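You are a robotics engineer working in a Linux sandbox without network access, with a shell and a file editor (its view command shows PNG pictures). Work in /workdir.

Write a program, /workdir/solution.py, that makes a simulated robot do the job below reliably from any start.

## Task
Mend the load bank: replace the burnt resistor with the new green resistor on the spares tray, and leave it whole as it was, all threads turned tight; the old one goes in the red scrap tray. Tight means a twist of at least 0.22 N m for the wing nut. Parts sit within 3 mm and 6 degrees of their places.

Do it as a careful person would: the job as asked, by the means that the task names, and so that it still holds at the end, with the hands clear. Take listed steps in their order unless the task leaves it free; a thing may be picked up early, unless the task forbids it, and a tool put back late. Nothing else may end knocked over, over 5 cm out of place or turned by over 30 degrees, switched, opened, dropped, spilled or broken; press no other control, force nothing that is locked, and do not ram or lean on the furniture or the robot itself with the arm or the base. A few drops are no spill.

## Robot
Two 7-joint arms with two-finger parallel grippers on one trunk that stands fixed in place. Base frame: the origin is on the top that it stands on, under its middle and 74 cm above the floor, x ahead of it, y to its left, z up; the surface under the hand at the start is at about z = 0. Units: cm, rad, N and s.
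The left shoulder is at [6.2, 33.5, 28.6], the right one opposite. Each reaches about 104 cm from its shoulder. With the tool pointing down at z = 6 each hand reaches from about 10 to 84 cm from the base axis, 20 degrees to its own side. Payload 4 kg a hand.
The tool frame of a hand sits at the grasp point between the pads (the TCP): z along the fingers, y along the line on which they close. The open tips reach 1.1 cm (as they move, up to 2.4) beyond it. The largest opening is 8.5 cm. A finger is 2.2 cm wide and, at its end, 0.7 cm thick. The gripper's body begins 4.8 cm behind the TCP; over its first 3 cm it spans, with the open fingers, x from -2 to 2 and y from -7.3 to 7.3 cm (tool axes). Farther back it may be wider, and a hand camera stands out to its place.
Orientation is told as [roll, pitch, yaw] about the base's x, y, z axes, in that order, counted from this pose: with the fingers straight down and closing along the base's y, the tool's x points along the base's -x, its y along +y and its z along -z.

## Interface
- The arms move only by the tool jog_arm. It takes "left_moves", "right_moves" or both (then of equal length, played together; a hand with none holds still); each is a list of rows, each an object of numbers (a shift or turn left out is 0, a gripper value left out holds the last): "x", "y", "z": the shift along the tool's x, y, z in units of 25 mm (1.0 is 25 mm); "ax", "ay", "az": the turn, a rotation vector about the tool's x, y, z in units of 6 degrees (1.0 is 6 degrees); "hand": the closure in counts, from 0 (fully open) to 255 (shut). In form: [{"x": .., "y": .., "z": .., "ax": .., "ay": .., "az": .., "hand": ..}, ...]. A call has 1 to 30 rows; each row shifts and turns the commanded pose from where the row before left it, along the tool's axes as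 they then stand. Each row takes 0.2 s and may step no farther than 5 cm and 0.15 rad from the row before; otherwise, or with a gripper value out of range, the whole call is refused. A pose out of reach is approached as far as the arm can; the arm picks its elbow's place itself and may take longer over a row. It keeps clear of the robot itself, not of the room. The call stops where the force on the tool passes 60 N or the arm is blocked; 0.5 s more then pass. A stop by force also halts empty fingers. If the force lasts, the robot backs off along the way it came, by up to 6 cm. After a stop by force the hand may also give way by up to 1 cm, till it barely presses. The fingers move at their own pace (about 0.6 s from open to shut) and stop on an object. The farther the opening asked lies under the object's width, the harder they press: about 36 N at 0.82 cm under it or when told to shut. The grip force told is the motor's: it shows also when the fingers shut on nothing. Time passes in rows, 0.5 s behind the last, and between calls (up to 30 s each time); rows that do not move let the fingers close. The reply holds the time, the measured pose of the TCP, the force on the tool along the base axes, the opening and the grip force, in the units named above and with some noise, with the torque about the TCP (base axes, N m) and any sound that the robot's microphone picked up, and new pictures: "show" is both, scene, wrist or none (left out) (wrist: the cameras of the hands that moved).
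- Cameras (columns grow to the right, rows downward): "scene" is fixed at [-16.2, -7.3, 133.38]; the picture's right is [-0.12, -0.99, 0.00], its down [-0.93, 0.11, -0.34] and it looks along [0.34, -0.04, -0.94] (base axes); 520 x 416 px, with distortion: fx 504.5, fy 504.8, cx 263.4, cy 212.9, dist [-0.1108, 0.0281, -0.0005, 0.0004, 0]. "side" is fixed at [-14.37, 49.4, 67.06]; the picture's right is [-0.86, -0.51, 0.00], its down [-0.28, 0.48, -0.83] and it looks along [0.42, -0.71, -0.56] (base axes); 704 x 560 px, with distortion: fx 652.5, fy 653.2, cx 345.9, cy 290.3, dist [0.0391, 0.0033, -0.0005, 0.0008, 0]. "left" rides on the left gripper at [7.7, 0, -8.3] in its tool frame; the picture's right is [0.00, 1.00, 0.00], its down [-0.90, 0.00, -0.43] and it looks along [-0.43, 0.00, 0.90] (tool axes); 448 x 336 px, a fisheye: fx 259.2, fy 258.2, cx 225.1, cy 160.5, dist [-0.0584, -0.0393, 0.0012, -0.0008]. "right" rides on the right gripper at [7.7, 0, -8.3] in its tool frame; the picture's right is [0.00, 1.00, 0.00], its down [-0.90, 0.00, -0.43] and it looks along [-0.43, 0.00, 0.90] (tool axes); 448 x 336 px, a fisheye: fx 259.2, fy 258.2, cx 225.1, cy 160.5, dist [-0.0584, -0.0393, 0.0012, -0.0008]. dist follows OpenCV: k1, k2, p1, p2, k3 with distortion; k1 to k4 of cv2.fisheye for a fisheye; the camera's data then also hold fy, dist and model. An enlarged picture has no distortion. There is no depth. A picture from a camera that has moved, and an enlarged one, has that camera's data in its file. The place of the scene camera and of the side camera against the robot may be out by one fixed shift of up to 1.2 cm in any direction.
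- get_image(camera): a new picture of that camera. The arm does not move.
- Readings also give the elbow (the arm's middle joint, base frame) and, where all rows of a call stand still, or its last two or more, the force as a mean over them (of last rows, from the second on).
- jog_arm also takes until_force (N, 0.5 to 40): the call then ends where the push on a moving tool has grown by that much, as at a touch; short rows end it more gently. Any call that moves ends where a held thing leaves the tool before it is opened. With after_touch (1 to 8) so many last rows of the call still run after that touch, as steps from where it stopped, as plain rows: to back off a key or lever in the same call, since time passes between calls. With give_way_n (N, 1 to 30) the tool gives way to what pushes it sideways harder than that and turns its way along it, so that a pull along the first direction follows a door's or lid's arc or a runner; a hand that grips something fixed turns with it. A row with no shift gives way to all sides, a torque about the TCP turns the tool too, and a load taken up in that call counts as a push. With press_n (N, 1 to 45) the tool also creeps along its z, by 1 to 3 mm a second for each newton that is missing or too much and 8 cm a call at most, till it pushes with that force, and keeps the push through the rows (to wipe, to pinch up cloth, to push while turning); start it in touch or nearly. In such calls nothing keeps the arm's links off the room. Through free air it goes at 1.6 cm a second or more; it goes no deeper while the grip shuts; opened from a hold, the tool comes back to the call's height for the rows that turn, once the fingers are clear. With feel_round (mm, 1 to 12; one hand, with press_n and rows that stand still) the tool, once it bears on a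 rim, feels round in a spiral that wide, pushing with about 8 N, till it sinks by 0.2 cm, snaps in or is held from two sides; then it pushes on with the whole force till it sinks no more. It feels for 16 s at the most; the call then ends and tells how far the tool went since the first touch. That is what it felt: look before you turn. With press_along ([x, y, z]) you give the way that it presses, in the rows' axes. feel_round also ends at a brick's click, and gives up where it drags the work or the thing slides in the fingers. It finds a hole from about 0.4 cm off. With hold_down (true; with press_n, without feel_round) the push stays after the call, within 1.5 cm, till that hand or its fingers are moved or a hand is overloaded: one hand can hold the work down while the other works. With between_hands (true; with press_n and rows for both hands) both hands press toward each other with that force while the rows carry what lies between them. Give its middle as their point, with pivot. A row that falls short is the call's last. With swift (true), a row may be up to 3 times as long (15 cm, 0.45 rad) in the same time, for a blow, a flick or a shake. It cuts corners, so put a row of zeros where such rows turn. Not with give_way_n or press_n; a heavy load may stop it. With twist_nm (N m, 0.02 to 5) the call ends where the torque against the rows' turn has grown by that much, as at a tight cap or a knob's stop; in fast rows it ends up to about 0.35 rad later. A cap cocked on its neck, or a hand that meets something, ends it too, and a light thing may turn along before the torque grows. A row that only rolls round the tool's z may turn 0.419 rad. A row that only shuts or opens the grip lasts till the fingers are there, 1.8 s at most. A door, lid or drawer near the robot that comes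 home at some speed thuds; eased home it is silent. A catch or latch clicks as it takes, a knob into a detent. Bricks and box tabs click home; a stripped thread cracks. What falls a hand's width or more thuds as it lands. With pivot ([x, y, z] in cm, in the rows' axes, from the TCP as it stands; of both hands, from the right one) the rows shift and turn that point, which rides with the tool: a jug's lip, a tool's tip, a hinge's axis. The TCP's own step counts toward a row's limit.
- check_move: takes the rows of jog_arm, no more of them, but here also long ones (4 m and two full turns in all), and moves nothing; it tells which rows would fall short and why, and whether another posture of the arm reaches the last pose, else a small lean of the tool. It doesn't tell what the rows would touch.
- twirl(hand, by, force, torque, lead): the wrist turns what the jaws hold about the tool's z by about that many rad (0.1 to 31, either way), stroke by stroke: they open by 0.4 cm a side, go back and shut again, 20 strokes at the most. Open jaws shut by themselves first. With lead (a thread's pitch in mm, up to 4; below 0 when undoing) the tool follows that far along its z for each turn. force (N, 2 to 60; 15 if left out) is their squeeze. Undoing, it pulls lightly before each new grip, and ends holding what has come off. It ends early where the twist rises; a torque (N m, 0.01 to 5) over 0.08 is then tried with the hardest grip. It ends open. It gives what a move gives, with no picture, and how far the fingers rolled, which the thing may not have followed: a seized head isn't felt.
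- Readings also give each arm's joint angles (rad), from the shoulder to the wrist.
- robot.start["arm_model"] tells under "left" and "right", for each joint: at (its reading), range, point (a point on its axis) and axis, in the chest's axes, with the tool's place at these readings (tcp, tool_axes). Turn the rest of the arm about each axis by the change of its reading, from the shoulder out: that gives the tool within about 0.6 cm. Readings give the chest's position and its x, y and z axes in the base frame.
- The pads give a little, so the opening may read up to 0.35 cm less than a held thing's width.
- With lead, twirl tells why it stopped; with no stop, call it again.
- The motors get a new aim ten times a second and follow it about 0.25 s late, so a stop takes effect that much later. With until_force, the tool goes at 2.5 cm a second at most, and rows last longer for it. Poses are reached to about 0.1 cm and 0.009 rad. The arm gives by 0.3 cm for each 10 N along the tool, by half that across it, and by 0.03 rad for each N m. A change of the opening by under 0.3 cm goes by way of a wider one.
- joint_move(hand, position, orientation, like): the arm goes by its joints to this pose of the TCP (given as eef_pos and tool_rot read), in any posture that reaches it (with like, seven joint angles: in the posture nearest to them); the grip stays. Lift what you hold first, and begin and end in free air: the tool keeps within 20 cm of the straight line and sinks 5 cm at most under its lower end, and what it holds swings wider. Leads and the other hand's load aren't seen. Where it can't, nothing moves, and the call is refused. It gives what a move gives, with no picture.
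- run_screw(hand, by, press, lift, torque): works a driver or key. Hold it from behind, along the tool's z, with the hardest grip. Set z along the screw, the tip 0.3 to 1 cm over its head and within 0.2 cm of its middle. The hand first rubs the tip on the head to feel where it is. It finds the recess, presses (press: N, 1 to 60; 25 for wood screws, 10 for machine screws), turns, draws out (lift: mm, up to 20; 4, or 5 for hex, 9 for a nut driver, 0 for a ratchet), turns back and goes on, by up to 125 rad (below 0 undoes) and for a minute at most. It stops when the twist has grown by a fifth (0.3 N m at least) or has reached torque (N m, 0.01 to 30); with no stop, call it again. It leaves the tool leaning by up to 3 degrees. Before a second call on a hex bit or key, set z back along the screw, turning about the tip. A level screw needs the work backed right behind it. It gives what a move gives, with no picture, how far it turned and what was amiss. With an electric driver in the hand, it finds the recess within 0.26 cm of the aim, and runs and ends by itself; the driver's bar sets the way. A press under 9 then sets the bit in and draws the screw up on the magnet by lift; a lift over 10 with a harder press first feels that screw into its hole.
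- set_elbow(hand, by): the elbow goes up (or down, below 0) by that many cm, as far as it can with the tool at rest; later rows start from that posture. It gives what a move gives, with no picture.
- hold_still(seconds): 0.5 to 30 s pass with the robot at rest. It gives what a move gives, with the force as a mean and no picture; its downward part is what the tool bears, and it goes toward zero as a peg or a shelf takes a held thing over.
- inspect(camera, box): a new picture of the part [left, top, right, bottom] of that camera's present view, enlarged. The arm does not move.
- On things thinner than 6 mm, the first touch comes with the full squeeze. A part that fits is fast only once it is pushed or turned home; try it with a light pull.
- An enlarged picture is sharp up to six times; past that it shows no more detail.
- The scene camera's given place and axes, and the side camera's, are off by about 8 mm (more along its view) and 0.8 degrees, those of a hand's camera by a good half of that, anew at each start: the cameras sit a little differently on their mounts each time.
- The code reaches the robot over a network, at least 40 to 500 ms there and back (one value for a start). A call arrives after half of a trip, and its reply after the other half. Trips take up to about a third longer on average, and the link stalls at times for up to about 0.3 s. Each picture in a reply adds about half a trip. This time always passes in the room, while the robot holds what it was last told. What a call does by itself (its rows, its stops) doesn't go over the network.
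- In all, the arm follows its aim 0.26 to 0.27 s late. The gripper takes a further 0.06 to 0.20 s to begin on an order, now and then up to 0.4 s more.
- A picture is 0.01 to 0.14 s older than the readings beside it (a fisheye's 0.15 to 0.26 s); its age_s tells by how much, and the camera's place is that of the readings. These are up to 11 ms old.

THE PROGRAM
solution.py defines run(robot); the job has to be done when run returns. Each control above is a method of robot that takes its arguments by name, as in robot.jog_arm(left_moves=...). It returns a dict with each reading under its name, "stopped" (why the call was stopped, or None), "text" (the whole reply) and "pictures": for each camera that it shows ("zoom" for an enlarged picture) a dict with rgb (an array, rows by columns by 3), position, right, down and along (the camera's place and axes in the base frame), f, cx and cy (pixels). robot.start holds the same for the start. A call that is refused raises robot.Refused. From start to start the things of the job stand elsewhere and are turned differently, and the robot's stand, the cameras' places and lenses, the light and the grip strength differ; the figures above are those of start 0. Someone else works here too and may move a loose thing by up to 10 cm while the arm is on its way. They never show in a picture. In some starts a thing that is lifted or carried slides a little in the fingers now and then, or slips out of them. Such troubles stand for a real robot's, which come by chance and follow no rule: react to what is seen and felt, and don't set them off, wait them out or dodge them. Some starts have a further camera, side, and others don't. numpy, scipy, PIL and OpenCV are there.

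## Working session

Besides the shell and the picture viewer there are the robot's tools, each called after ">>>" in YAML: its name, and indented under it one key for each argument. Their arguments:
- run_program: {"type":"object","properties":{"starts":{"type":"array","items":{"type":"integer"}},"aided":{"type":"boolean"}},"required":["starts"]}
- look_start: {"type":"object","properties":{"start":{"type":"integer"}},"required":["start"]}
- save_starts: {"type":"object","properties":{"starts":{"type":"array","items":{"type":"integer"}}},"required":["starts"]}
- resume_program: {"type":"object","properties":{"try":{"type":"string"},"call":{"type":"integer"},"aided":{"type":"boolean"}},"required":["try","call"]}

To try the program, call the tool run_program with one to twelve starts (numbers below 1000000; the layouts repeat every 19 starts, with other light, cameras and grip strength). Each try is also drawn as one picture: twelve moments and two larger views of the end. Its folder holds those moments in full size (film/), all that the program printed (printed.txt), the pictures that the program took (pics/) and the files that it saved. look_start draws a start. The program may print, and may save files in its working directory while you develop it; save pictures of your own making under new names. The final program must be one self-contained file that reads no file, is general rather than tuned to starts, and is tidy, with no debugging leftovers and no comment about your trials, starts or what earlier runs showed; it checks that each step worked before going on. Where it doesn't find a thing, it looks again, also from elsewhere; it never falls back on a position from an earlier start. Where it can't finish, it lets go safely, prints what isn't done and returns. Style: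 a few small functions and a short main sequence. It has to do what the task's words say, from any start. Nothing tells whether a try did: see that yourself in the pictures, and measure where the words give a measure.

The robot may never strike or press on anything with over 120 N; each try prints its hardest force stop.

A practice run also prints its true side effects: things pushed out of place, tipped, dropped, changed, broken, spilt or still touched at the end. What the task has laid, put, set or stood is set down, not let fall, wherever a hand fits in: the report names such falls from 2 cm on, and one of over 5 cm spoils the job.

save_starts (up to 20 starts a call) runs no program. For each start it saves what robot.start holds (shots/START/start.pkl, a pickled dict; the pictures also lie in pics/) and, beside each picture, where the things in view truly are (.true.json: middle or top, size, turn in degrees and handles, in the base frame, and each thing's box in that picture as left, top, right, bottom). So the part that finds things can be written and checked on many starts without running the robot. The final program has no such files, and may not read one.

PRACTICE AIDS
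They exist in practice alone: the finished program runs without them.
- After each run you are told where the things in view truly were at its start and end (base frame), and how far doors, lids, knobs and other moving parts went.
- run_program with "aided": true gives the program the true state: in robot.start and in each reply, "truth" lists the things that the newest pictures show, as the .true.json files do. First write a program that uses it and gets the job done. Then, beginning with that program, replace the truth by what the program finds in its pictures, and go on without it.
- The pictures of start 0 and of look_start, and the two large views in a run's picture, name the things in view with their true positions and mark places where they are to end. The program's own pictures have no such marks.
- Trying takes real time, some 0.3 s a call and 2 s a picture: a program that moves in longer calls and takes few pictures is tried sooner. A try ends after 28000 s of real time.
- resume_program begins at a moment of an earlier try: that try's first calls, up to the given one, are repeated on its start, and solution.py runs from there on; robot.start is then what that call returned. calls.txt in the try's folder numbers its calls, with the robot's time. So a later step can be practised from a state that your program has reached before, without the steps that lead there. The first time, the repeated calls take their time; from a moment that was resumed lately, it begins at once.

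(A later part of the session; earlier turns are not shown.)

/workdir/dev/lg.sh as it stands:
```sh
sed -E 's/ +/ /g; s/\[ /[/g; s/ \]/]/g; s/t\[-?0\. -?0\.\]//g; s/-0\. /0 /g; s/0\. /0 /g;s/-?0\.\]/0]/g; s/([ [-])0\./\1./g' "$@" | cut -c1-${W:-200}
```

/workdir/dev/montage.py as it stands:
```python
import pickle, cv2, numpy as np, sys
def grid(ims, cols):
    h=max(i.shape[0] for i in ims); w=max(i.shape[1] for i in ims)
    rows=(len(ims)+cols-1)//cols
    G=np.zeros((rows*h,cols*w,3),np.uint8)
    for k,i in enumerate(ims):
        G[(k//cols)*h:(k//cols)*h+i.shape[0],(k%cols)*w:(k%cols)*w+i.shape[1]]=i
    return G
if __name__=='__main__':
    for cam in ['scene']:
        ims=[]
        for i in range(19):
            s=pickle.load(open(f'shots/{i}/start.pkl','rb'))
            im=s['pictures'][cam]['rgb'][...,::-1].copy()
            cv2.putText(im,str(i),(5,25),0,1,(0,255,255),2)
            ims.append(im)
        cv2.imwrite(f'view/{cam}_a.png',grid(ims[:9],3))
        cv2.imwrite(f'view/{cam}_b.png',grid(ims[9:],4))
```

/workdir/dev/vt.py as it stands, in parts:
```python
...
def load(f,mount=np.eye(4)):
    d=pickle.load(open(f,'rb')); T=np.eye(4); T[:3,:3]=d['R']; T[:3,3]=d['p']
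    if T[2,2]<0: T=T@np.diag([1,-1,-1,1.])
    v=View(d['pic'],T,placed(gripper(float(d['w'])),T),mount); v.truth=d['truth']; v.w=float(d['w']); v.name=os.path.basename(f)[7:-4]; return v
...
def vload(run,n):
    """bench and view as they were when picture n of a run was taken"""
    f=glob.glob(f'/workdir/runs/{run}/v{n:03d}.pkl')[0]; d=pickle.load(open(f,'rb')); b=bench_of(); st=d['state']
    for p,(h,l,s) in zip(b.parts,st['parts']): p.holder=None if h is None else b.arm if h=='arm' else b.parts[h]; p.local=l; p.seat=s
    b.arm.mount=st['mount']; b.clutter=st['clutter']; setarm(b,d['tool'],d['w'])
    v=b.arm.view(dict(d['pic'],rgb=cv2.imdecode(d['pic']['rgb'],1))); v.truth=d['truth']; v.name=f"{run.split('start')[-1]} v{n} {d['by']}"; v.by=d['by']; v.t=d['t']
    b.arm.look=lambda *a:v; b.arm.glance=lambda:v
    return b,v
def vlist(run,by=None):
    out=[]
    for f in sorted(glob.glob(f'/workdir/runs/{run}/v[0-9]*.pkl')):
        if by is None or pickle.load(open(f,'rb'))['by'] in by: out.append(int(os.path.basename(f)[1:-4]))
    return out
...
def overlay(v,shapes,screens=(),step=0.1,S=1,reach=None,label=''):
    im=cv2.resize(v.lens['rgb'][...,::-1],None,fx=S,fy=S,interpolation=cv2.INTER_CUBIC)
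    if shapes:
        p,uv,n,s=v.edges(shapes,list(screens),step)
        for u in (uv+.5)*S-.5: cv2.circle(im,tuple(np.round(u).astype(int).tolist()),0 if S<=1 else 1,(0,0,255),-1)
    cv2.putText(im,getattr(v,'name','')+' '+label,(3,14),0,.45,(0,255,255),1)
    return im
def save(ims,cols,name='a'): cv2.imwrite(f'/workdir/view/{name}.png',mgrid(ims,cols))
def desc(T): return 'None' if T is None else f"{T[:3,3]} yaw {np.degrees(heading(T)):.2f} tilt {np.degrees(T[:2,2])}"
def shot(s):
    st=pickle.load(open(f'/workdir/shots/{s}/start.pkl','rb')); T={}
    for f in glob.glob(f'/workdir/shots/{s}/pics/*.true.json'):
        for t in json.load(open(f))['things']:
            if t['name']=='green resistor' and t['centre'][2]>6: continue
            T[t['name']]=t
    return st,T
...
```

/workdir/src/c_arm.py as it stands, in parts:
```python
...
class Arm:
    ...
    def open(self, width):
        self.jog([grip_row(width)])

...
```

View /workdir/start0/pics/000_side.png

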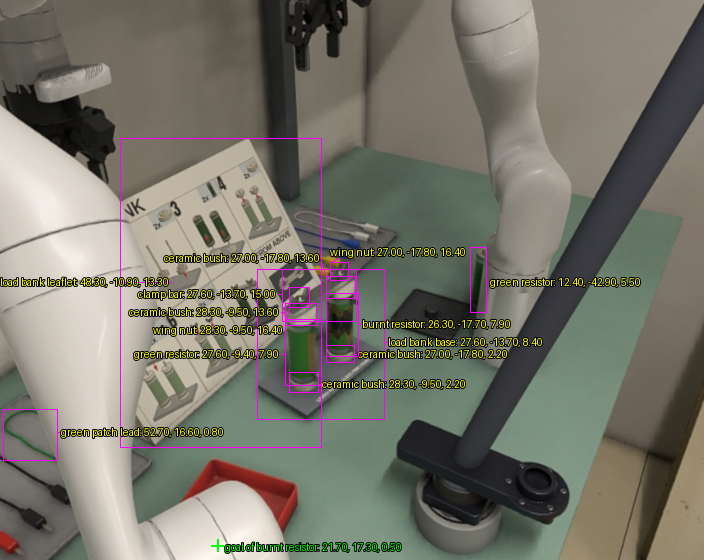

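```bash
cd /workdir && sed -n 395,472p runs/017_start68/log.txt | W=200 bash dev/lg.sh; grep -n "park\|= examine" runs/017_start68/log.txt | sed -n 1,40p | W=150 bash dev/lg.sh
```

```text
 629.2 rjog10 {'until_force': 4.0} [15.92 -26.84 10.8] y-16.0 t[28.1 -7.5] F=[-.5 .3 -2.4] Mz=0.01 w=3.89 stopped in row 7 (right hand): the force on the tool changed by as much as was asked; the 
 true lower new resis [16.4, -27.6, 5.6] y28.0 t1 load bank [21.2, -14.3, 8.4] y-57.0 t0
629.2 = lower new resistor -> True at [15.9 -26.94 .12] y-61.1 t[0 .2] d [.09 0 -19.34] y-.6 t[-.7 .1] local [5.43 -.02 -9.2] y-49.5 t[-29.1 -.3] cpu .1
629.2 > release new resistor
 630.4 rjog1 [15.95 -26.88 10.77] y-16.0 t[28.2 -7.6] F=[-.4 .7 0] Mz=-.03 w=5.83 
 632.0 rjog5 [23.07 -28.86 23.03] y-16.0 t[28.1 -7.5] F=[-.6 .1 -.4] Mz=0.01 w=5.83 
 true release new resis [16.4, -27.7, 5.5] y28.0 t0 load bank [21.2, -14.3, 8.4] y-57.0 t0
 fit v54 recognise n2 seen .83 d [.07 .06 0] y-.0 
 fit v54 recognise n2 seen .83 d [-.12 -.11 0] y-.0 
 fit v54 recognise n2 seen .50 d [0 0 0] y-1.0 
632.0 = examine new resistor -> True at [15.99 -27.05 0] y-62.1  d [.14 .02 0] y-1.0  cpu 2.4
632.0 > grasp new resistor
 635.3 rjog1 [23.06 -28.86 23.03] y-16.0 t[28.2 -7.5] F=[-.6 -.5 .2] Mz=-.01 w=5.83 
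635.3 = choose_grip new resistor -> [0 0 10.8] y45.8 t[20.6 21.2] at [15.99 -27.05 0] y-62.1  d [0 0 0] y-.0  cpu .3
 fit v55 recognise n2 seen .86 d [-.01 -.01 0] y-.0 
 fit v55 recognise n2 seen .86 d [.18 .17 0] y-.0 
 fit v55 recognise n2 seen .56 d [0 0 0] y0.2 
636.6 = examine new resistor -> True at [16.05 -27.05 0] y-61.9  d [.03 .06 0] y0.2  cpu 2.5
 645.5 rjog29 {'until_force': 4.0} [15.96 -26.97 10.71] y-16.3 t[28.6 -8.1] F=[.2 .3 -.6] Mz=0.02 w=5.83 
 649.5 settle 4.0s miss [.01 .02 -.02] F=[1.1 .2 -.7]
 650.7 rjog1 [16.06 -27.05 10.79] y-15.9 t[28.4 -8.2] F=[-.9 -.5 .2] Mz=-.03 w=3.88 
 true grasp new resis [16.4, -27.7, 5.5] y28.0 t0 load bank [21.2, -14.3, 8.4] y-57.0 t0
650.7 > lift new resistor
 652.5 rjog6 {'until_force': 7} [16.02 -27.04 13.4] y-15.8 t[28.5 -8.2] F=[.2 .3 -1.7] Mz=0.01 w=3.88 
652.5 > park new resistor
 660.1 rjog6 [15.99 -26.92 29.99] y-15.8 t[28.5 -8.2] F=[-.6 -.5 -1.8] Mz=0.01 w=3.88 
 fit v57 sight_held n4 seen .76 d [-.07 -.06 .04] y0.8 t[.4 .2]
 true sight_held new resis [16.4, -27.7, 24.9] y29.0 t0 load bank [21.2, -14.3, 8.4] y-57.0 t0
661.1 = sight_held new resistor -> None at [15.91 -27. 19.42] y-60.1 t[.4 -.4] d [-.07 -.1 .07] y0.8 t[.4 .2] local [5.43 -.04 -9.25] y-49.4 t[-29.2 -.1] cpu .4
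 670.8 rjog38 {'until_force': 4.0} [15.92 -27.07 11.59] y-15.7 t[28.2 -7.9] F=[-.2 .1 -1.8] Mz=-.01 w=3.88 
 673.8 settle 3.0s miss [-.03 -.03 .01] F=[.2 .3 -2.2]
 675.6 rjog9 {'until_force': 4.0} [16.15 -26.88 10.82] y-16.0 t[28.1 -7.5] F=[.1 -.3 -2.5] Mz=-.01 w=3.88 stopped in row 6 (right hand): the force on the tool changed by as much as was asked; the 
 true lower new resis [16.5, -27.6, 5.5] y28.0 t1 load bank [21.2, -14.3, 8.4] y-57.0 t0
675.6 = lower new resistor -> True at [16.11 -27. .1] y-60.9 t[-.1 .4] d [.27 .23 -19.32] y-.9 t[-.9 -.1] local [5.43 -.04 -9.25] y-49.4 t[-29.2 -.1] cpu .1
675.6 > release new resistor
 676.8 rjog1 [16.14 -26.88 10.82] y-16.0 t[28.1 -7.5] F=[-.9 -.4 -.5] Mz=-.01 w=5.84 
 678.5 rjog5 [22.74 -28.71 22.84] y-16.0 t[28.1 -7.5] F=[-.2 .9 -.4] Mz=-.01 w=5.84 
 true release new resis [16.6, -27.7, 5.5] y28.0 t0 load bank [21.2, -14.3, 8.4] y-57.0 t0
 fit v58 recognise n2 seen .83 d [.05 .05 0] y-.0 
 fit v58 recognise n2 seen .83 d [-.14 -.12 0] y-.0 
 fit v58 recognise n2 seen .58 d [0 0 0] y1.6 
678.5 = examine new resistor -> True at [16.18 -27.02 0] y-61.8  d [.05 .05 0] y-.9  cpu 2.5
678.5 STUCK in install new resistor: the hand cannot bring the new resistor to its place new resis [16.6, -27.7, 5.5] y28.0 t0 load bank [21.2, -14.3, 8.4] y-57.0 t0
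678.5 > recover 
 681.8 rjog1 [22.76 -28.7 22.83] y-16.0 t[28.1 -7.5] F=[-.8 -.7 -.3] Mz=-.01 w=5.84 
 682.6 rjog1 {'until_force': 15} [22.99 -28.77 23.04] y-16.0 t[28.1 -7.5] F=[0 -1. .3] Mz=0.0 w=5.84 
682.6 > install new resistor
682.6 > grasp new resistor
 683.4 rjog1 [22.96 -28.76 23.03] y-16.0 t[28.1 -7.5] F=[-.7 -.8 .1] Mz=0.03 w=5.84 
683.4 = choose_grip new resistor -> [0 0 10.8] y45.8 t[20.6 21.2] at [16.18 -27.02 0] y-61.8  d [0 0 0] y0.0  cpu .3
 fit v59 recognise n2 seen .90 d [.1 .05 0] y0.0 
 fit v59 recognise n2 seen .90 d [-.09 -.12 0] y0.0 
 fit v59 recognise n2 seen .52 d [0 0 0] y-.1 
684.7 = examine new resistor -> True at [16.19 -27. 0] y-61.9  d [-.01 .02 0] y-.1  cpu 2.4
 693.7 rjog29 {'until_force': 4.0} [16.36 -27.03 10.96] y-15.9 t[28.4 -8.2] F=[.3 -.5 .2] Mz=0.02 w=5.84 
 694.7 settle 1.0s miss [-.01 -.04 -.02] F=[-.2 -.7 .2]
 695.9 rjog1 [16.19 -27.04 10.78] y-16.0 t[28.3 -8.3] F=[-.7 -.6 -.3] Mz=0.01 w=3.86 
 true grasp new resis [16.6, -27.7, 5.5] y28.0 t0 load bank [21.2, -14.3, 8.4] y-57.0 t0
695.9 > lift new resistor
 697.7 rjog6 {'until_force': 7} [16.29 -27.02 13.43] y-15.9 t[28.3 -8.2] F=[-.5 -.4 -1.5] Mz=0.0 w=3.86 
697.7 > park new resistor
 705.0 rjog6 [15.96 -27.08 30.2] y-15.9 t[28.4 -8.2] F=[-.1 0 -2.7] Mz=-.03 w=3.86 
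 fit v61 sight_held n4 seen .78 d [.01 -.11 .04] y1.0 t[.3 .4]
 true sight_held new resis [16.5, -27.7, 24.8] y29.0 t0 load bank [21.2, -14.3, 8.4] y-57.0 t0
706.0 = sight_held new resistor -> None at [16. -27.08 19.32] y-59.8 t[.3 -.4] d [.03 -.08 .03] y1.1 t[.3 .1] local [5.5 -.06 -9.24] y-49.1 t[-29.2 -.1] cpu .2
 715.3 rjog38 {'until_force': 4.0} [16.33 -26.89 11.38] y-16.0 t[28.2 -7.9] F=[-.2 -.4 -1.5] Mz=0.0 w=3.86 
 717.3 settle 2.0s miss [.03 -.05 -.04] F=[.1 -.8 -1.4]
 719.3 rjog9 {'until_force': 4.0} [15.94 -27.04 10.81] y-16.0 t[28.1 -7.8] F=[.6 0 -1.9] Mz=0.0 w=3.86 stopped in row 7 (right hand): the force on the tool changed by as much as was asked; the 
 true lower new resis [16.4, -27.7, 5.6] y28.0 t1 load bank [21.2, -14.3, 8.4] y-57.0 t0
719.3 = lower new resistor -> True at [15.94 -27.14 .06] y-60.7 t[-.1 .1] d [.18 -.04 -19.26] y-.9 t[-.6 -.1] local [5.5 -.06 -9.24] y-49.1 t[-29.2 -.1] cpu .0
719.3 > release new resistor
 720.3 rjog1 [15.96 -27.04 10.78] y-16.0 t[28.1 -7.8] F=[.3 -.2 .5] Mz=-.01 w=5.84 
 721.9 rjog5 [22.93 -29.16 23.06] y-15.9 t[28. -8.2] F=[-1.1 -.3 0] Mz=-.02 w=5.84 
 true release new resis [16.4, -27.7, 5.5] y28.0 t0 load bank [21.2, -14.3, 8.4] y-57.0 t0
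 fit v62 recognise n2 seen .84 d [.05 .07 0] y0.0 
 fit v62 recognise n2 seen .85 d [-.14 -.1 0] y0.0 
 fit v62 recognise n2 seen .59 d [0 0 0] y1.2 
721.9 = examine new resistor -> True at [15.94 -27.06 0] y-62.0  d [-.06 .04 0] y-1.3  cpu 1.3
10:19.3 = examine load bank -> True at [20.72 -13.2 0] y123.0  d [-1.06 -.48 0] y0.2  cpu 5.9
30:85.0 = examine scrap tray -> True at [20.68 9.66 0] y56.6  d [.14 .69 0] y-.0  cpu .5
38:92.8 = examine new resistor -> False at [47.54 -23.03 0] y0.0  d [0 0 0] y0.0  cpu 2.4
44:104.0 = examine new resistor -> False at [48.64 -19.74 0] y0.0  d [0 0 0] y0.0  cpu 2.5
50:112.0 = examine new resistor -> True at [12.89 -40.84 0] y-103.6  d [-.59 -.23 0] y-103.6  cpu 1.9
60:121.8 = examine load bank -> True at [21.22 -14.23 0] y-57.3  d [.01 .05 0] y-.2  cpu 1.6
123:243.1 = examine load bank -> True at [21.18 -14.2 0] y-57.1  d [-.04 -.02 0] y0.1  cpu 1.5
132:250.5 > park wing nut
148:273.0 = examine wing nut -> True at [30.96 -10.43 0] y41.9  d [.02 .02 0] y-.3  cpu 1.0
156:277.9 = examine load bank -> True at [21.22 -14.24 0] y-56.9  d [.06 .01 0] y0.2  cpu 2.4
219:385.6 = examine load bank -> True at [21.17 -14.24 0] y-56.9  d [-.03 -.04 0] y0.1  cpu 2.8
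228:394.6 > park wing nut
244:419.6 = examine wing nut -> True at [30.98 -2.93 0] y49.6  d [.08 .01 0] y-.6  cpu .9
252:424.7 = examine load bank -> True at [21.15 -14.23 0] y-57.1  d [-.01 -.02 0] y-.3  cpu 1.9
259:433.7 > park clamp bar
275:456.7 = examine clamp bar -> True at [35.53 -15.06 0] y-102.8  d [.09 .11 0] y-.0  cpu .7
283:460.7 = examine load bank -> True at [21.22 -14.23 0] y-57.3  d [.03 .07 0] y-.2  cpu 2.1
290:473.0 > park ceramic bush
306:495.9 = examine ceramic bush -> True at [32.55 -31.5 0] y-85.8  d [-.01 .02 0] y-.0  cpu .7
314:500.0 = examine load bank -> True at [21.19 -14.2 0] y-57.0  d [-.04 -.01 0] y0.3  cpu 2.0
322:519.6 = examine scrap tray -> True at [20.68 9.66 0] y56.6  d [0 0 0] y-.0  cpu .3
338:535.8 = examine burnt resistor -> True at [20.68 9.9 .5] y-109.7  d [-.16 -.02 0] y-.6  cpu 2.3
348:546.7 = examine new resistor -> True at [12.98 -40.91 0] y-102.6  d [.05 .1 0] y1.0  cpu 2.6
355:560.0 > park new resistor
374:588.7 = examine new resistor -> True at [16.09 -26.97 0] y-62.1  d [-.01 0 0] y-1.4  cpu 1.9
381:592.9 = examine new resistor -> True at [16.24 -26.99 0] y-61.8  d [.08 .12 0] y0.3  cpu 2.5
388:605.8 > park new resistor
405:632.0 = examine new resistor -> True at [15.99 -27.05 0] y-62.1  d [.14 .02 0] y-1.0  cpu 2.4
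412:636.6 = examine new resistor -> True at [16.05 -27.05 0] y-61.9  d [.03 .06 0] y0.2  cpu 2.5
419:652.5 > park new resistor
436:678.5 = examine new resistor -> True at [16.18 -27.02 0] y-61.8  d [.05 .05 0] y-.9  cpu 2.5
448:684.7 = examine new resistor -> True at [16.19 -27. 0] y-61.9  d [-.01 .02 0] y-.1  cpu 2.4
455:697.7 > park new resistor
472:721.9 = examine new resistor -> True at [15.94 -27.06 0] y-62.0  d [-.06 .04 0] y-1.3  cpu 1.3
479:725.3 = examine new resistor -> True at [15.98 -27.07 0] y-61.9  d [.02 .02 0] y0.0  cpu 1.7
486:737.5 > park new resistor
503:760.5 = examine new resistor -> True at [16.05 -26.98 0] y-61.3  d [.05 .03 0] y-1.0  cpu 1.4
510:764.0 = examine new resistor -> True at [16.08 -26.96 0] y-61.1  d [0 .04 0] y0.2  cpu 1.4
517:777.2 > park new resistor
534:801.5 = examine new resistor -> True at [16.08 -27.01 0] y-60.2  d [.03 .09 0] y0.7  cpu 1.4
```

```bash
cd /workdir && cat > dev/t20.py <<'E'
from vt import *
for s in range(19):
    st,T=shot(s)
    f=lambda n:(f"{np.array(T[n]['centre'])[:2].round(0)} y{T[n]['yaw']}" if n in T else '-')
    print(s,'bank',f('load bank base'),'| spare',f('green resistor'),'| burnt',f('burnt resistor'),'|',[ (n,np.array(t['centre']).round(0).tolist()) for n,t in T.items() if 'tray' in n], 'side' in st['pictures'])
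E
PYTHONPATH=dev python3 dev/t20.py; python3 - <<'E'
import json,glob
for f in glob.glob('/workdir/shots/0/pics/*scene*.true.json'):
    for t in json.load(open(f))['things']: print(t)
E
```

```text
{'name': 'load bank base', 'centre': [27.6, -13.7, 8.4], 'size': [18.0, 10.0, 16.8], 'yaw': -99.0, 'tilt': 0, 'foot_top_z': [0.0, 16.8], 'box': [234, 212, 301, 253]}
{'name': 'ceramic bush', 'centre': [28.3, -9.5, 2.2], 'size': [4.4, 4.4, 1.8], 'yaw': -99.0, 'tilt': 0, 'foot_top_z': [1.3, 3.1], 'box': [244, 229, 261, 240]}
{'name': 'green resistor', 'centre': [27.6, -9.4, 7.9], 'size': [4.0, 5.4, 11.0], 'yaw': -99.0, 'tilt': 0, 'foot_top_z': [2.4, 13.4], 'box': [244, 222, 260, 243]}
{'name': 'ceramic bush', 'centre': [28.3, -9.5, 13.6], 'size': [4.4, 4.4, 1.8], 'yaw': -99.0, 'tilt': 180, 'foot_top_z': [12.7, 14.5], 'box': [244, 208, 260, 226]}
{'name': 'ceramic bush', 'centre': [27.0, -17.8, 2.2], 'size': [4.4, 4.4, 1.8], 'yaw': -99.0, 'tilt': 0, 'foot_top_z': [1.3, 3.1], 'box': [275, 230, 292, 242]}
{'name': 'green resistor', 'centre': [12.4, -42.9, 5.5], 'size': [4.0, 5.4, 11.0], 'yaw': -81.0, 'tilt': 0, 'foot_top_z': [0.0, 11.0]}
{'name': 'ceramic bush', 'centre': [27.0, -17.8, 13.6], 'size': [4.4, 4.4, 1.8], 'yaw': -99.0, 'tilt': 180, 'foot_top_z': [12.7, 14.5], 'box': [277, 209, 294, 227]}
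{'name': 'clamp bar', 'centre': [27.6, -13.7, 15.0], 'size': [13.2, 2.2, 1.0], 'yaw': -99.0, 'tilt': 0, 'foot_top_z': [14.5, 15.5], 'box': [242, 210, 295, 222]}
{'name': 'wing nut', 'centre': [28.3, -9.5, 16.4], 'size': [3.6, 1.4, 1.8], 'yaw': -99.0, 'tilt': 0, 'foot_top_z': [15.5, 17.3], 'box': [244, 210, 259, 217]}
{'name': 'wing nut', 'centre': [27.0, -17.8, 16.4], 'size': [3.6, 1.4, 1.8], 'yaw': -99.0, 'tilt': 0, 'foot_top_z': [15.5, 17.3], 'box': [279, 212, 294, 218]}
{'name': 'burnt resistor', 'centre': [26.3, -17.7, 7.9], 'size': [4.0, 5.4, 11.0], 'yaw': -99.0, 'tilt': 0, 'foot_top_z': [2.4, 13.4], 'box': [276, 222, 293, 244]}
{'name': 'red scrap tray inside', 'top': [21.7, 17.3, 0.5], 'size': [16.0, 11.0], 'yaw': -80.0}
{'name': 'load bank leaflet', 'centre': [48.3, -10.9, 13.3], 'size': [42.0, 19.3, 26.5], 'yaw': -91.0, 'tilt': 0, 'foot_top_z': [0.0, 26.5], 'box': [160, 95, 330, 206]}
{'name': 'green patch lead', 'centre': [52.7, 16.6, 0.8], 'corners': [[44.9, 14.6, 1.2], [59.5, 15.2, 0.7], [59.5, 17.9, 0.7], [44.9, 18.6, 1.2]], 'top_z': 1.2, 'box': [146, 143, 163, 189]}
{'name': 'green banana plug', 'centre': [42.2, 14.6, 1.2], 'size': [1.3, 1.3, 5.6], 'yaw': -90.0, 'tilt': 90, 'foot_top_z': [0.5, 1.8], 'box': [160, 187, 166, 205]}
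{'name': 'green banana plug', 'centre': [42.2, 18.6, 1.2], 'size': [1.3, 1.3, 5.6], 'yaw': -90.0, 'tilt': 90, 'foot_top_z': [0.5, 1.8], 'box': [146, 189, 151, 207]}Traceback (most recent call last):
  File "/workdir/dev/t20.py", line 1, in <module>
    from vt import *
  File "/workdir/dev/vt.py", line 3, in <module>
    for f in sorted(glob.glob('/workdir/src/[a-y]_*.py')): exec(compile(open(f).read(),f,'exec'))
                                                           ~~~~^^^^^^^^^^^^^^^^^^^^^^^^^^^^^^^^^^
  File "/workdir/src/a_geom.py", line 6, in <module>
    import cv2
ModuleNotFoundError: No module named 'cv2'
```

```bash
cd /workdir && echo $PYTHONPATH; export OMP_NUM_THREADS=1; python3 dev/t20.py; sed -n 340,374p runs/017_start68/log.txt | W=200 bash dev/lg.sh
```

```text
535.8 > grasp new resistor
 539.0 rjog1 [20.66 9.68 22.89] y117.0 t[-.1 -.7] F=[-.6 .3 -1.] Mz=0.0 w=5.86 
539.0 = choose_grip new resistor -> [0 0 10.8] y45.8 t[20.6 21.2] at [12.89 -40.84 0] y-103.6  d [0 0 0] y0.0  cpu .3
 542.3 rjog12 [35.53 -28.23 22.8] y55.2 t[.2 0] F=[-.8 .7 -1.4] Mz=-.02 w=5.86 
 546.7 rjog19 [16.93 -47.02 23.08] y-57.7 t[15.9 -25.1] F=[.2 .2 .1] Mz=-.03 w=5.86 
 fit v47 recognise n2 seen .64 d [-.01 0 0] y0.0 
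 fit v47 recognise n2 seen .55 d [-.04 -.06 0] y0.0 
 fit v47 recognise n2 seen .77 d [0 0 0] y1.0 
546.7 = examine new resistor -> True at [12.98 -40.91 0] y-102.6  d [.05 .1 0] y1.0  cpu 2.6
 555.8 rjog29 {'until_force': 4.0} [12.99 -40.81 10.9] y-56.6 t[16. -24.5] F=[-.6 -.2 .5] Mz=0.0 w=5.86 
 556.8 settle 1.0s miss [.04 -.02 .01] F=[0 -.1 -.4]
 558.0 rjog1 [13.02 -40.92 10.81] y-56.8 t[16.4 -24.4] F=[0 .1 .2] Mz=-.01 w=3.89 
 true grasp new resis [12.9, -41.7, 5.5] y-13.0 t0 load bank [21.2, -14.3, 8.4] y-57.0 t0
558.0 > lift new resistor
 560.0 rjog6 {'until_force': 7} [13. -40.94 13.37] y-56.8 t[16.4 -24.5] F=[-.4 0 -2.4] Mz=0.02 w=3.89 
560.0 > park new resistor
 567.1 rjog6 [12.77 -40.85 30.01] y-56.7 t[16.3 -24.6] F=[.3 -1.3 -2.1] Mz=-.02 w=3.89 
 569.7 rjog10 [35.71 -37.88 30.15] y-16.9 t[.1 0] F=[.1 -.2 -1.6] Mz=0.0 w=3.89 
 571.7 rjog7 [16.17 -26.91 30.24] y-15.1 t[28.3 -7.2] F=[0 -.7 -1.5] Mz=-.02 w=3.89 
 fit v49 sight_held n4 seen .72 d [-.05 -.02 .07] y1.1 t[.2 .4]
 true sight_held new resis [16.6, -27.6, 24.9] y29.0 t0 load bank [21.2, -14.3, 8.4] y-57.0 t0
571.7 = sight_held new resistor -> None at [16.14 -26.91 19.52] y-59.8 t[-.1 -.2] d [-.06 -.02 .09] y1.1 t[.3 0] local [5.43 .06 -9.25] y-49.0 t[-29.2 -.6] cpu .4
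 581.3 rjog38 {'until_force': 4.0} [15.94 -26.9 11.26] y-16.1 t[28.4 -7.8] F=[.2 -.3 -1.5] Mz=-.02 w=3.89 
 584.3 settle 3.0s miss [.05 -.03 -.01] F=[.1 .9 -1.7]
 586.1 rjog9 {'until_force': 4.0} [16.09 -27. 10.82] y-16.0 t[28. -7.8] F=[-.1 .2 -2.7] Mz=-.02 w=3.89 stopped in row 6 (right hand): the force on the tool changed by as much as was asked; the 
 true lower new resis [16.6, -27.7, 5.5] y28.0 t1 load bank [21.2, -14.3, 8.4] y-57.0 t0
586.1 = lower new resistor -> True at [16.1 -26.98 .1] y-60.8 t[-.3 -.3] d [.08 -.14 -19.42] y-1.0 t[0 -.2] local [5.43 .06 -9.25] y-49.0 t[-29.2 -.6] cpu .1
586.1 > release new resistor
 587.1 rjog1 [16.07 -27. 10.82] y-15.9 t[28. -7.7] F=[-.2 -.4 -.6] Mz=0.01 w=5.84 
 588.7 rjog5 [23.04 -28.8 23.18] y-16.1 t[28. -7.8] F=[.4 0 -.8] Mz=0.02 w=5.84 
 true release new resis [16.6, -27.6, 5.5] y28.0 t0 load bank [21.2, -14.3, 8.4] y-57.0 t0
 fit v50 recognise n2 seen .82 d [-.01 0 0] y0.0 
 fit v50 recognise n2 seen .82 d [-.19 -.17 0] y0.0 
 fit v50 recognise n2 seen .64 d [0 0 0] y1.1 
588.7 = examine new resistor -> True at [16.09 -26.97 0] y-62.1  d [-.01 0 0] y-1.4  cpu 1.9Traceback (most recent call last):
  File "/workdir/dev/t20.py", line 5, in <module>
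    print(s,'bank',f('load bank base'),'| spare',f('green resistor'),'| burnt',f('burnt resistor'),'|',[ (n,np.array(t['centre']).round(0).tolist()) for n,t in T.items() if 'tray' in n], 'side' in st['pictures'])
                                                                                                                     ~^^^^^^^^^^
KeyError: 'centre'
```

```bash
cd /workdir; export OMP_NUM_THREADS=1; sed -i "s/np.array(t\['centre'\]).round(0)/np.array(t.get('centre',t.get('top'))).round(0)/" dev/t20.py; python3 dev/t20.py
```

```text
0 bank [ 28. -14.] y-99.0 | spare [ 12. -43.] y-81.0 | burnt [ 26. -18.] y-99.0 | [('red scrap tray inside', [22.0, 17.0, 0.0])] True
1 bank [ 23. -12.] y-90.0 | spare [ 35. -48.] y-18.0 | burnt [ 22. -16.] y-90.0 | [('red scrap tray inside', [19.0, 13.0, 0.0])] True
2 bank [ 16. -13.] y-135.0 | spare [ 25. -50.] y-39.0 | burnt [ 13. -15.] y-135.0 | [('red scrap tray inside', [25.0, 14.0, 0.0])] True
3 bank [ 31. -14.] y-35.0 | spare [ 25. -40.] y-42.0 | burnt [ 34. -17.] y-35.0 | [('red scrap tray inside', [22.0, 24.0, 0.0]), ('spares tray', [24.0, -30.0, 1.0])] True
4 bank [ 28. -17.] y-108.0 | spare [ 26. -49.] y153.0 | burnt [ 26. -21.] y-108.0 | [('red scrap tray inside', [24.0, 16.0, 0.0])] True
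5 bank [27. -5.] y-67.0 | spare [ 28. -24.] y172.0 | burnt [28. -9.] y-67.0 | [('red scrap tray inside', [26.0, 18.0, 0.0])] True
6 bank [ 24. -12.] y-68.0 | spare [ 36. -39.] y75.0 | burnt [ 25. -16.] y-68.0 | [('red scrap tray inside', [18.0, 15.0, 0.0])] True
7 bank [ 17. -13.] y-120.0 | spare [ 25. -28.] y118.0 | burnt [ 14. -16.] y-120.0 | [('red scrap tray inside', [24.0, 12.0, 0.0])] True
8 bank [21. -8.] y-83.0 | spare [ 25. -39.] y-116.0 | burnt [ 21. -12.] y-83.0 | [('red scrap tray inside', [21.0, 18.0, 0.0]), ('red scrap tray', [21.0, 18.0, 2.0])] True
9 bank [ 23. -11.] y-29.0 | spare [ 38. -27.] y-44.0 | burnt [ 26. -14.] y-29.0 | [('red scrap tray inside', [24.0, 17.0, 0.0])] True
10 bank [ 25. -10.] y-80.0 | spare [ 27. -31.] y1.0 | burnt [ 25. -14.] y-80.0 | [('red scrap tray inside', [22.0, 12.0, 0.0])] True
11 bank [ 21. -14.] y-57.0 | spare [ 13. -42.] y-13.0 | burnt [ 23. -18.] y-57.0 | [('red scrap tray inside', [21.0, 10.0, 0.0])] True
12 bank [ 54. -60.] y4.0 | spare [ 64. -75.] y25.0 | burnt [ 58. -60.] y4.0 | [('red scrap tray inside', [45.0, -37.0, 0.0])] True
13 bank [24.  5.] y-144.0 | spare [ 20. -12.] y107.0 | burnt [21.  3.] y-144.0 | [('red scrap tray inside', [24.0, 27.0, 0.0])] True
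14 bank [ 16. -13.] y-95.0 | spare [ 27. -17.] y-7.0 | burnt [ 15. -17.] y-95.0 | [('red scrap tray inside', [20.0, 24.0, 0.0])] True
15 bank [13. -7.] y-83.0 | spare [ 31. -11.] y-48.0 | burnt [ 13. -11.] y-83.0 | [('red scrap tray inside', [18.0, 17.0, 0.0])] True
16 bank [ 17. -14.] y-154.0 | spare [ 37. -33.] y74.0 | burnt [ 13. -15.] y-154.0 | [('red scrap tray inside', [23.0, 9.0, 0.0])] True
17 bank [31. -6.] y-77.0 | spare [19. -8.] y23.0 | burnt [ 31. -11.] y-77.0 | [('red scrap tray inside', [19.0, 26.0, 0.0])] True
18 bank [ 19. -16.] y-114.0 | spare [ 31. -32.] y86.0 | burnt [ 17. -20.] y-114.0 | [('red scrap tray inside', [19.0, 8.0, 0.0])] True
```

```bash
cd /workdir && grep -l "left the tool\|slipped" runs/*/log.txt runs/*/printed.txt 2>/dev/null; grep -n -B14 -A12 "left the tool\|slipped" runs/017_start58/log.txt | head -70 | W=220 bash dev/lg.sh; ls runs/017_start58 | head -20; for d in runs/013* runs/014* runs/017*; do echo $d $(tail -1 $d/log.txt 2>/dev/null| cut -c1-60) $(grep -c STUCK $d/log.txt 2>/dev/null); done
```

```text
runs/006_start0/log.txt
runs/006_start12/log.txt
runs/006_start6/log.txt
runs/008_start0/log.txt
runs/010_start0/log.txt
runs/017_start58/log.txt
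runs/004_start12/printed.txt
runs/004_start15/printed.txt
runs/010_start0/printed.txt
runs/017_start58/printed.txt
118-242.1 = examine load bank -> True at [22.79 -11.72 0] y-89.9  d [-.03 -.03 0] y0.3  cpu 1.6
119- fit v21 sight_nut n4 seen .60 d [-.01 -.03 0] y-2.3 
120-242.1 = sight_nut wing nut -> True at [22.8 -15.92 16.1] y98.7  d [0 0 0] y-2.3  local [4.2 0 16.1] y-171.4  cpu .8
121- 246.9 rjog5 {'until_force': 4.0} [22.84 -15.95 18.58] y98.9 t[-.1 .1] F=[.7 -1.1 -.2] Mz=0.02 w=4.63 
122- 246.9 settle .0s miss [.04 -.03 -.12] F=[.7 -1.1 -.2]
123- 248.3 rjog1 [22.81 -15.96 18.58] y98.9 t[0 .1] F=[-.7 .1 -.1] Mz=0.03 w=1.39 
124- true grasp wing nut [22.8, -15.9, 17.0] y101.0 t0 load bank [22.8, -11.7, 8.4] y-90.0 t0
125-248.3 > lift wing nut
126- 250.4 rjog7 {'until_force': 7} [22.82 -15.97 22.07] y98.9 t[-.1 .1] F=[-.1 -.3 .2] Mz=0.03 w=1.39 
127-250.4 > park wing nut
128- 255.7 rjog4 [34.09 -12.1 21.9] y82.7 t[.3 .1] F=[.7 -.2 0] Mz=-.02 w=1.39 
129- fit v23 sight_held n4 seen .80 d [-.04 -.02 -.02] y1.9 t[0 .1]
130- true sight_held wing nut [34.1, -12.0, 20.3] y84.0 t0 load bank [22.8, -11.7, 8.4] y-90.0 t0
131-255.7 = sight_held wing nut -> None at [34.1 -12.1 19.4] y84.4 t[.2 0] d [-.04 -.02 -.02] y1.9 t[0 .1] local [0 -.02 -2.5] y1.7 t[-.1 .1] cpu .4
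132: 259.3 rjog38 {'until_force': 4.0} [34.03 -11.99 18.44] y82.3 t[.4 .1] F=[-.2 .1 .6] Mz=-.01 w=0.28 stopped in row 9 (right hand): the held thing left the tool; the commanded pose is now the ['heard: thud']
133:259.3 STUCK in lower wing nut: the part slipped out of the fingers wing nut [22.8, -7.5, 16.4] y-90.0 t0 load bank [22.8, -11.7, 8.4] y-90.0 t0
134-259.3 > recover 
135- 260.6 rjog1 [34.02 -12. 18.41] y82.3 t[.4 .1] F=[-.2 -.4 .3] Mz=0.0 w=4.57 
136- 263.3 rjog10 {'until_force': 15} [34.01 -12.04 23.06] y82.2 t[.3 .1] F=[0 -.2 0] Mz=-.02 w=4.57 
137-263.3 > set_aside wing nut
138-263.3 > grasp wing nut
139- 264.2 rjog1 [34. -12.04 23.01] y82.3 t[.4 .1] F=[0 -.2 0] Mz=-.03 w=4.57 
140-264.2 = choose_grip wing nut -> [0 0 2.6] y0.0  at [34.04 -11.99 0] y84.0  d [0 0 0] y0.0  cpu .0
141- fit v24 recognise n4 seen .09 d [-.13 .41 0] y9.7 
142- fit v24 recognise n4 seen .08 d [-.16 -.03 0] y-2.1 
143-265.5 = examine wing nut -> False at [34.04 -11.99 0] y84.0  d [0 0 0] y0.0  cpu 1.2
144-265.5 > seek wing nut
145- 270.0 rjog4 [34.09 -12.07 33.09] y83.8 t[-.2 0] F=[.1 .4 -.2] Mz=-.03 w=4.57 
calls.txt
film
film.png
log.txt
pics
printed.txt
solution.py
v001.pkl
v002.pkl
v003.pkl
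v004.pkl
v005.pkl
v006.pkl
v007.pkl
v008.pkl
v009.pkl
v010.pkl
v011.pkl
v012.pkl
v013.pkl
runs/013_start19 [ 1.28 -0.64 1.94 2.48 0.58 0.95 -0.79] 0
runs/013_start30 [-0.02 0.56 1.14 2.48 -0.42 0.94 0.71] 0
runs/013_start31 tilt 0 0
runs/013_start33 [ 1.42 0.36 0.96 2.39 -0.53 0.61 0.62] 0
runs/013_start34 [ 1.48 0.57 1.06 2.15 -0.7 0.83 0.75] 0
runs/013_start37 [ 1.09 0.58 1.5 2.46 -0.84 0.83 1.08] 0
runs/014_start0 END 74.0 real 181 cpu 41 0
runs/014_start1 END 74.9 real 165 cpu 41 0
runs/014_start11 END 49.0 real 122 cpu 26 0
runs/014_start12 END 2280.9 real 5707 cpu 263 0
runs/014_start15 END 727.7 real 1657 cpu 219 0
runs/014_start18 END 342.6 real 790 cpu 96 0
runs/017_start57 END 258.8 real 639 cpu 121 3
runs/017_start58 END 288.9 real 740 cpu 76 3
runs/017_start59 END 28.3 real 80 cpu 16 3
runs/017_start60 END 261.1 real 743 cpu 74 3
runs/017_start62 END 1104.9 real 2659 cpu 145 1
runs/017_start64 END 1118.4 real 2583 cpu 145 1
runs/017_start68 END 922.5 real 2086 cpu 191 3
runs/017_start69 END 1098.9 real 2809 cpu 143 1
runs/017_start71 END 1218.3 real 2892 cpu 151 1
runs/017_start72 END 1005.9 real 2897 cpu 136 0
runs/017_start73 END 1096.1 real 2638 cpu 141 0
runs/017_start75 END 386.7 real 1029 cpu 80 3
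```

```bash
cd /workdir && for f in runs/006_start0 runs/006_start12 runs/006_start6 runs/008_start0 runs/010_start0; do echo == $f; grep -n "left the tool\|slipped" $f/log.txt | cut -c1-260 | head -3; done;  for f in runs/004_start12 runs/004_start15; do echo == $f; grep -n "left the tool\|slipped" $f/printed.txt | cut -c1-260 | head -3; done; grep -h STUCK runs/017_start{62,64,69,71}/log.txt | cut -c1-200; sed -n 143,175p runs/017_start58/log.txt | W=160 bash dev/lg.sh
```

```text
== runs/006_start0
22:[244] t=105.6 turn 5.16: p=[28.74 -9.99 18.45] r=[ 0.002  0.007 -2.658] F=[ 1.6 -1.3 -0.8] M=[-0.02 -0.03  0.  ] w=0.8 gf=0.0 j7=-0.052 ['stopped in row 6 (right hand): the held thing left the tool; the commanded pose is now the measured one']
37:[446] t=172.5 turn 3.13: p=[ 26.47 -17.53  18.16] r=[ 0.003 -0.011 -2.505] F=[-3.5  1.6  0.2] M=[-0.01  0.08 -0.03] w=0.85 gf=0.2 j7=-0.365 ['stopped in row 6 (right hand): the held thing left the tool; the commanded pose is now the measured one']
39:[486] t=182.7 turn 3.88: p=[ 27.42 -17.55  19.22] r=[ 0.026 -0.019 -0.951] F=[3.2 0.8 2.4] M=[ 0.01 -0.09 -0.03] w=0.84 gf=1.6 j7=0.651 ['stopped in row 13 (right hand): the held thing left the tool; the commanded pose is now the measured one']
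== runs/006_start12
21:[268] t=118.3 turn 5.15: p=[ 50.19 -59.53  18.39] r=[ 0.005 -0.005  2.038] F=[-0.7 -0.2  1.2] M=[ 0.   -0.03  0.  ] w=0.86 gf=0.1 j7=-0.386 ['stopped in row 5 (right hand): the held thing left the tool; the commanded pose is now the measured one']
64:[831] t=299.0 turn 8.17: p=[ 57.65 -59.64  18.71] r=[ 0.005 -0.002  1.483] F=[ 0.2 -0.1  0.4] M=[0.01 0.   0.02] w=0.74 gf=0.2 j7=-0.792 ['stopped in row 4 (right hand): the held thing left the tool; the commanded pose is now the measured one']
== runs/006_start6
20:[248] t=109.2 turn 5.10: p=[22.71 -8.72 18.43] r=[-0.005  0.007 -2.757] F=[ 0.1  0.8 -0.5] M=[ 0.03 -0.01 -0.01] w=0.73 gf=0.0 j7=-0.726 ['stopped in row 5 (right hand): the held thing left the tool; the commanded pose is now the measured one']
31:[379] t=161.1 turn 2.05: p=[ 24.66 -16.14  18.01] r=[ 0.003 -0.019  2.922] F=[-6.5 -1.3 -1.1] M=[-0.02  0.09 -0.05] w=0.89 gf=0.7 j7=-1.082 ['stopped in row 4 (right hand): the held thing left the tool; the commanded pose is now the measured one']
33:[426] t=173.8 turn 2.95: p=[ 24.96 -16.41  18.53] r=[ 0.007 -0.007 -2.796] F=[-6.  -0.3 -0.7] M=[-0.05  0.13 -0.02] w=2.22 gf=0.0 j7=-0.34 ['stopped in row 11 (right hand): the held thing left the tool; the commanded pose is now the measured one']
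== runs/008_start0
26:[138] t=188.1 ABORT: p=[28.3  -9.52 19.42] r=[-0.002  0.002 -1.136] F=[-0.5  0.   0.3] M=[0.02 0.   0.03] w=0.84 gf=0.1 j7=1.091 ['e held thing left the tool; the commanded pose is now the measured one']
== runs/010_start0
59:[452] t=299.6 ABORT: p=[28.63 -8.72 18.26] r=[ 0.028  0.005 -0.684] F=[ 3.2  4.5 -0.4] M=[0.08 0.03 0.08] w=0.54 gf=6.5 j7=0.73 ['e held thing left the tool; the commanded pose is now the measured one']
== runs/004_start12
35:[105] t=57.6 turn: p=[ 57.92 -59.4   18.69] rot=[ 0.003 -0.005 -2.538] F=[-0.6  0.   0.5] M=[0.01 0.03 0.02] w=3.47 gf=0.0 j7=0.916 stop=stopped in row 8 (right hand): the held thing left the tool; the commanded pose is now the measured one ["right joints a
== runs/004_start15
35:[107] t=58.4 turn: p=[ 14.06 -11.14  18.3 ] rot=[ 0.002  0.003 -1.436] F=[-0.1 -0.8 -0.1] M=[-0.02 -0.02  0.04] w=3.13 gf=0.0 j7=0.485 stop=stopped in row 6 (right hand): the held thing left the tool; the commanded pose is now the measured one ["right joint
624.2 STUCK in grasp clamp bar: the fingers do not hold the clamp bar  clamp bar [39.4, -7.6, 0.5] y-87.0 t0 load bank [26.8, -5.0, 8.4] y-67.0 t0
15.1 STUCK in survey : the arm was held up: stopped in row 5 (right hand): the arm was blocked (forearm on something outside); the commanded pose is now the measured one  load bank [16.6, -12.6, 8.4] 
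566.9 STUCK in grasp ceramic bush: the fingers do not hold the ceramic bush  ceramic b [34.3, -53.0, 0.9] y-48.0 t180 load bank [53.7, -59.7, 8.4] y4.0 t0
15.2 STUCK in survey : the arm was held up: stopped in row 6 (right hand): the arm was blocked; the commanded pose is now the measured one  load bank [16.3, -12.8, 8.4] y-95.0 t0
265.5 = examine wing nut -> False at [34.04 -11.99 0] y84.0  d [0 0 0] y0.0  cpu 1.2
265.5 > seek wing nut
 270.0 rjog4 [34.09 -12.07 33.09] y83.8 t[-.2 0] F=[.1 .4 -.2] Mz=-.03 w=4.57 
 272.1 rjog7 [34.07 -11.93 32.96] y36.9 t[.2 0] F=[-.7 -.9 .4] Mz=-.04 w=4.57 
 276.4 rjog3 [31.71 -15.48 33.] y34.4 t[.1 .1] F=[0 .5 -.2] Mz=0.04 w=4.57 
 fit v26 recognise n4 seen .30 d [-.04 -.11 0] y1.9 
 fit v26 recognise n4 seen .24 d [-.28 .02 0] y1.1 
276.4 = examine wing nut -> False at [31.72 -15.46 0] y-12.7  d [0 0 0] y0.0  cpu 2.5
 282.4 rjog7 [28.79 -36.86 33.05] y-9.6 t[-.3 -.2] F=[.5 -.2 .9] Mz=-.03 w=4.57 
 fit v27 recognise n4 seen .54 d [-.69 -.05 0] y0.7 
 fit v27 recognise n4 seen .52 d [-.33 -.01 0] y0.4 
282.4 = examine wing nut -> True at [25.19 -35.54 0] y-12.0  d [-1.37 -3.62 0] y77.1  cpu 3.5
282.4 = seek wing nut -> None at [25.19 -35.54 0] y-12.0  d [-24.34 6.34 0] y-96.0  cpu 11.1
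282.4 STUCK in choose_grip wing nut: the hand cannot get at the wing nut wing nut [31.9, -15.8, .7] y148.0 t90 load bank [22.8, -11.7, 8.4] y-90.0 t0
282.4 > recover 
 287.1 rjog1 [28.77 -36.87 33.04] y-9.5 t[-.2 0] F=[-.1 -.3 .5] Mz=-.01 w=4.57 
 288.0 rjog1 {'until_force': 15} [28.77 -36.87 33.04] y-9.5 t[-.2 0] F=[-.3 0 .4] Mz=-.03 w=4.57 
288.0 > set_aside wing nut
288.0 > grasp wing nut
 288.9 rjog1 [28.77 -36.87 33.04] y-9.5 t[-.2 0] F=[.9 -1.4 -.5] Mz=0.0 w=4.57 
288.9 STUCK in choose_grip wing nut: the hand cannot get at the wing nut wing nut [31.9, -15.8, .7] y148.0 t90 load bank [22.8, -11.7, 8.4] y-90.0 t0
Traceback (most recent call last):
 File "solution.py", line 1207, in run
 try: _run(robot)
 ~~~~^^^^^^^
 File "solution.py", line 1118, in run
 persist(bench, set_aside, part)
 ~~~~~~~^^^^^^^^^^^^^^^^^^^^^^^^
 File "solution.py", line 1110, in persist
 return step(bench, *parts)
 File "solution.py", line 1193, in g
 try: r=f(bench,*a,**k)
 ~^^^^^^^^^^^^^^
```

```bash
cd /workdir && export OMP_NUM_THREADS=1 && cat > dev/t21.py <<'E'
from vt import *
ims=[]
for n in vlist('017_start58')[-8:]:
    b,v=vload('017_start58',n); print(n,v.by,desc(v.tool),[ (t['centre'],t['size'],t['yaw'],t['tilt'],t['foot_top_z']) for t in v.truth if t['name']=='wing nut'])
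    ims.append(cv2.resize(overlay(v,None),(448,336)) if v.lens['rgb'].shape[0]==336 else cv2.copyMakeBorder(cv2.resize(overlay(v,None),(336,336)),0,0,0,112,0))
save(ims,4)
E
python3 dev/t21.py
```

```text
20 examine [ 22.8  -15.93  18.85] yaw 135.02 tilt [-0.202 -0.203] [([22.8, -7.5, 16.4], [3.6, 1.4, 1.8], -90.0, 0, [15.5, 17.3]), ([22.8, -15.9, 17.0], [3.6, 1.4, 1.8], 100.0, 0, [16.1, 17.9])]
21 sight_nut [ 22.8  -15.93  18.85] yaw 135.02 tilt [-0.202 -0.203] [([22.8, -7.5, 16.4], [3.6, 1.4, 1.8], -90.0, 0, [15.5, 17.3]), ([22.8, -15.9, 17.0], [3.6, 1.4, 1.8], 100.0, 0, [16.1, 17.9])]
22 glance [ 34.09 -12.1   21.9 ] yaw 82.71 tilt [0.299 0.077] [([22.8, -7.5, 16.4], [3.6, 1.4, 1.8], -90.0, 0, [15.5, 17.3]), ([34.1, -12.0, 20.3], [3.6, 1.4, 1.8], 84.0, 0, [19.4, 21.2])]
23 sight_held [ 34.09 -12.1   21.9 ] yaw 82.71 tilt [0.299 0.077] [([22.8, -7.5, 16.4], [3.6, 1.4, 1.8], -90.0, 0, [15.5, 17.3]), ([34.1, -12.0, 20.3], [3.6, 1.4, 1.8], 84.0, 0, [19.4, 21.2])]
24 examine [ 34.12 -11.92  22.99] yaw 83.80 tilt [-0.102  0.126] [([22.8, -7.5, 16.4], [3.6, 1.4, 1.8], -90.0, 0, [15.5, 17.3]), ([31.9, -15.8, 0.7], [3.6, 1.4, 1.8], 148.0, 90, [-0.5, 1.9])]
25 glance [ 34.07 -11.93  32.96] yaw 36.88 tilt [0.206 0.011] [([22.8, -7.5, 16.4], [3.6, 1.4, 1.8], -90.0, 0, [15.5, 17.3]), ([31.9, -15.8, 0.7], [3.6, 1.4, 1.8], 148.0, 90, [-0.5, 1.9])]
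26 examine [ 31.71 -15.48  33.  ] yaw 34.41 tilt [0.095 0.065] [([22.8, -7.5, 16.4], [3.6, 1.4, 1.8], -90.0, 0, [15.5, 17.3]), ([31.9, -15.8, 0.7], [3.6, 1.4, 1.8], 148.0, 90, [-0.5, 1.9])]
27 examine [ 28.79 -36.86  33.05] yaw -9.60 tilt [-0.321 -0.178] [([22.8, -7.5, 16.4], [3.6, 1.4, 1.8], -90.0, 0, [15.5, 17.3]), ([31.9, -15.8, 0.7], [3.6, 1.4, 1.8], 148.0, 90, [-0.5, 1.9])]
```

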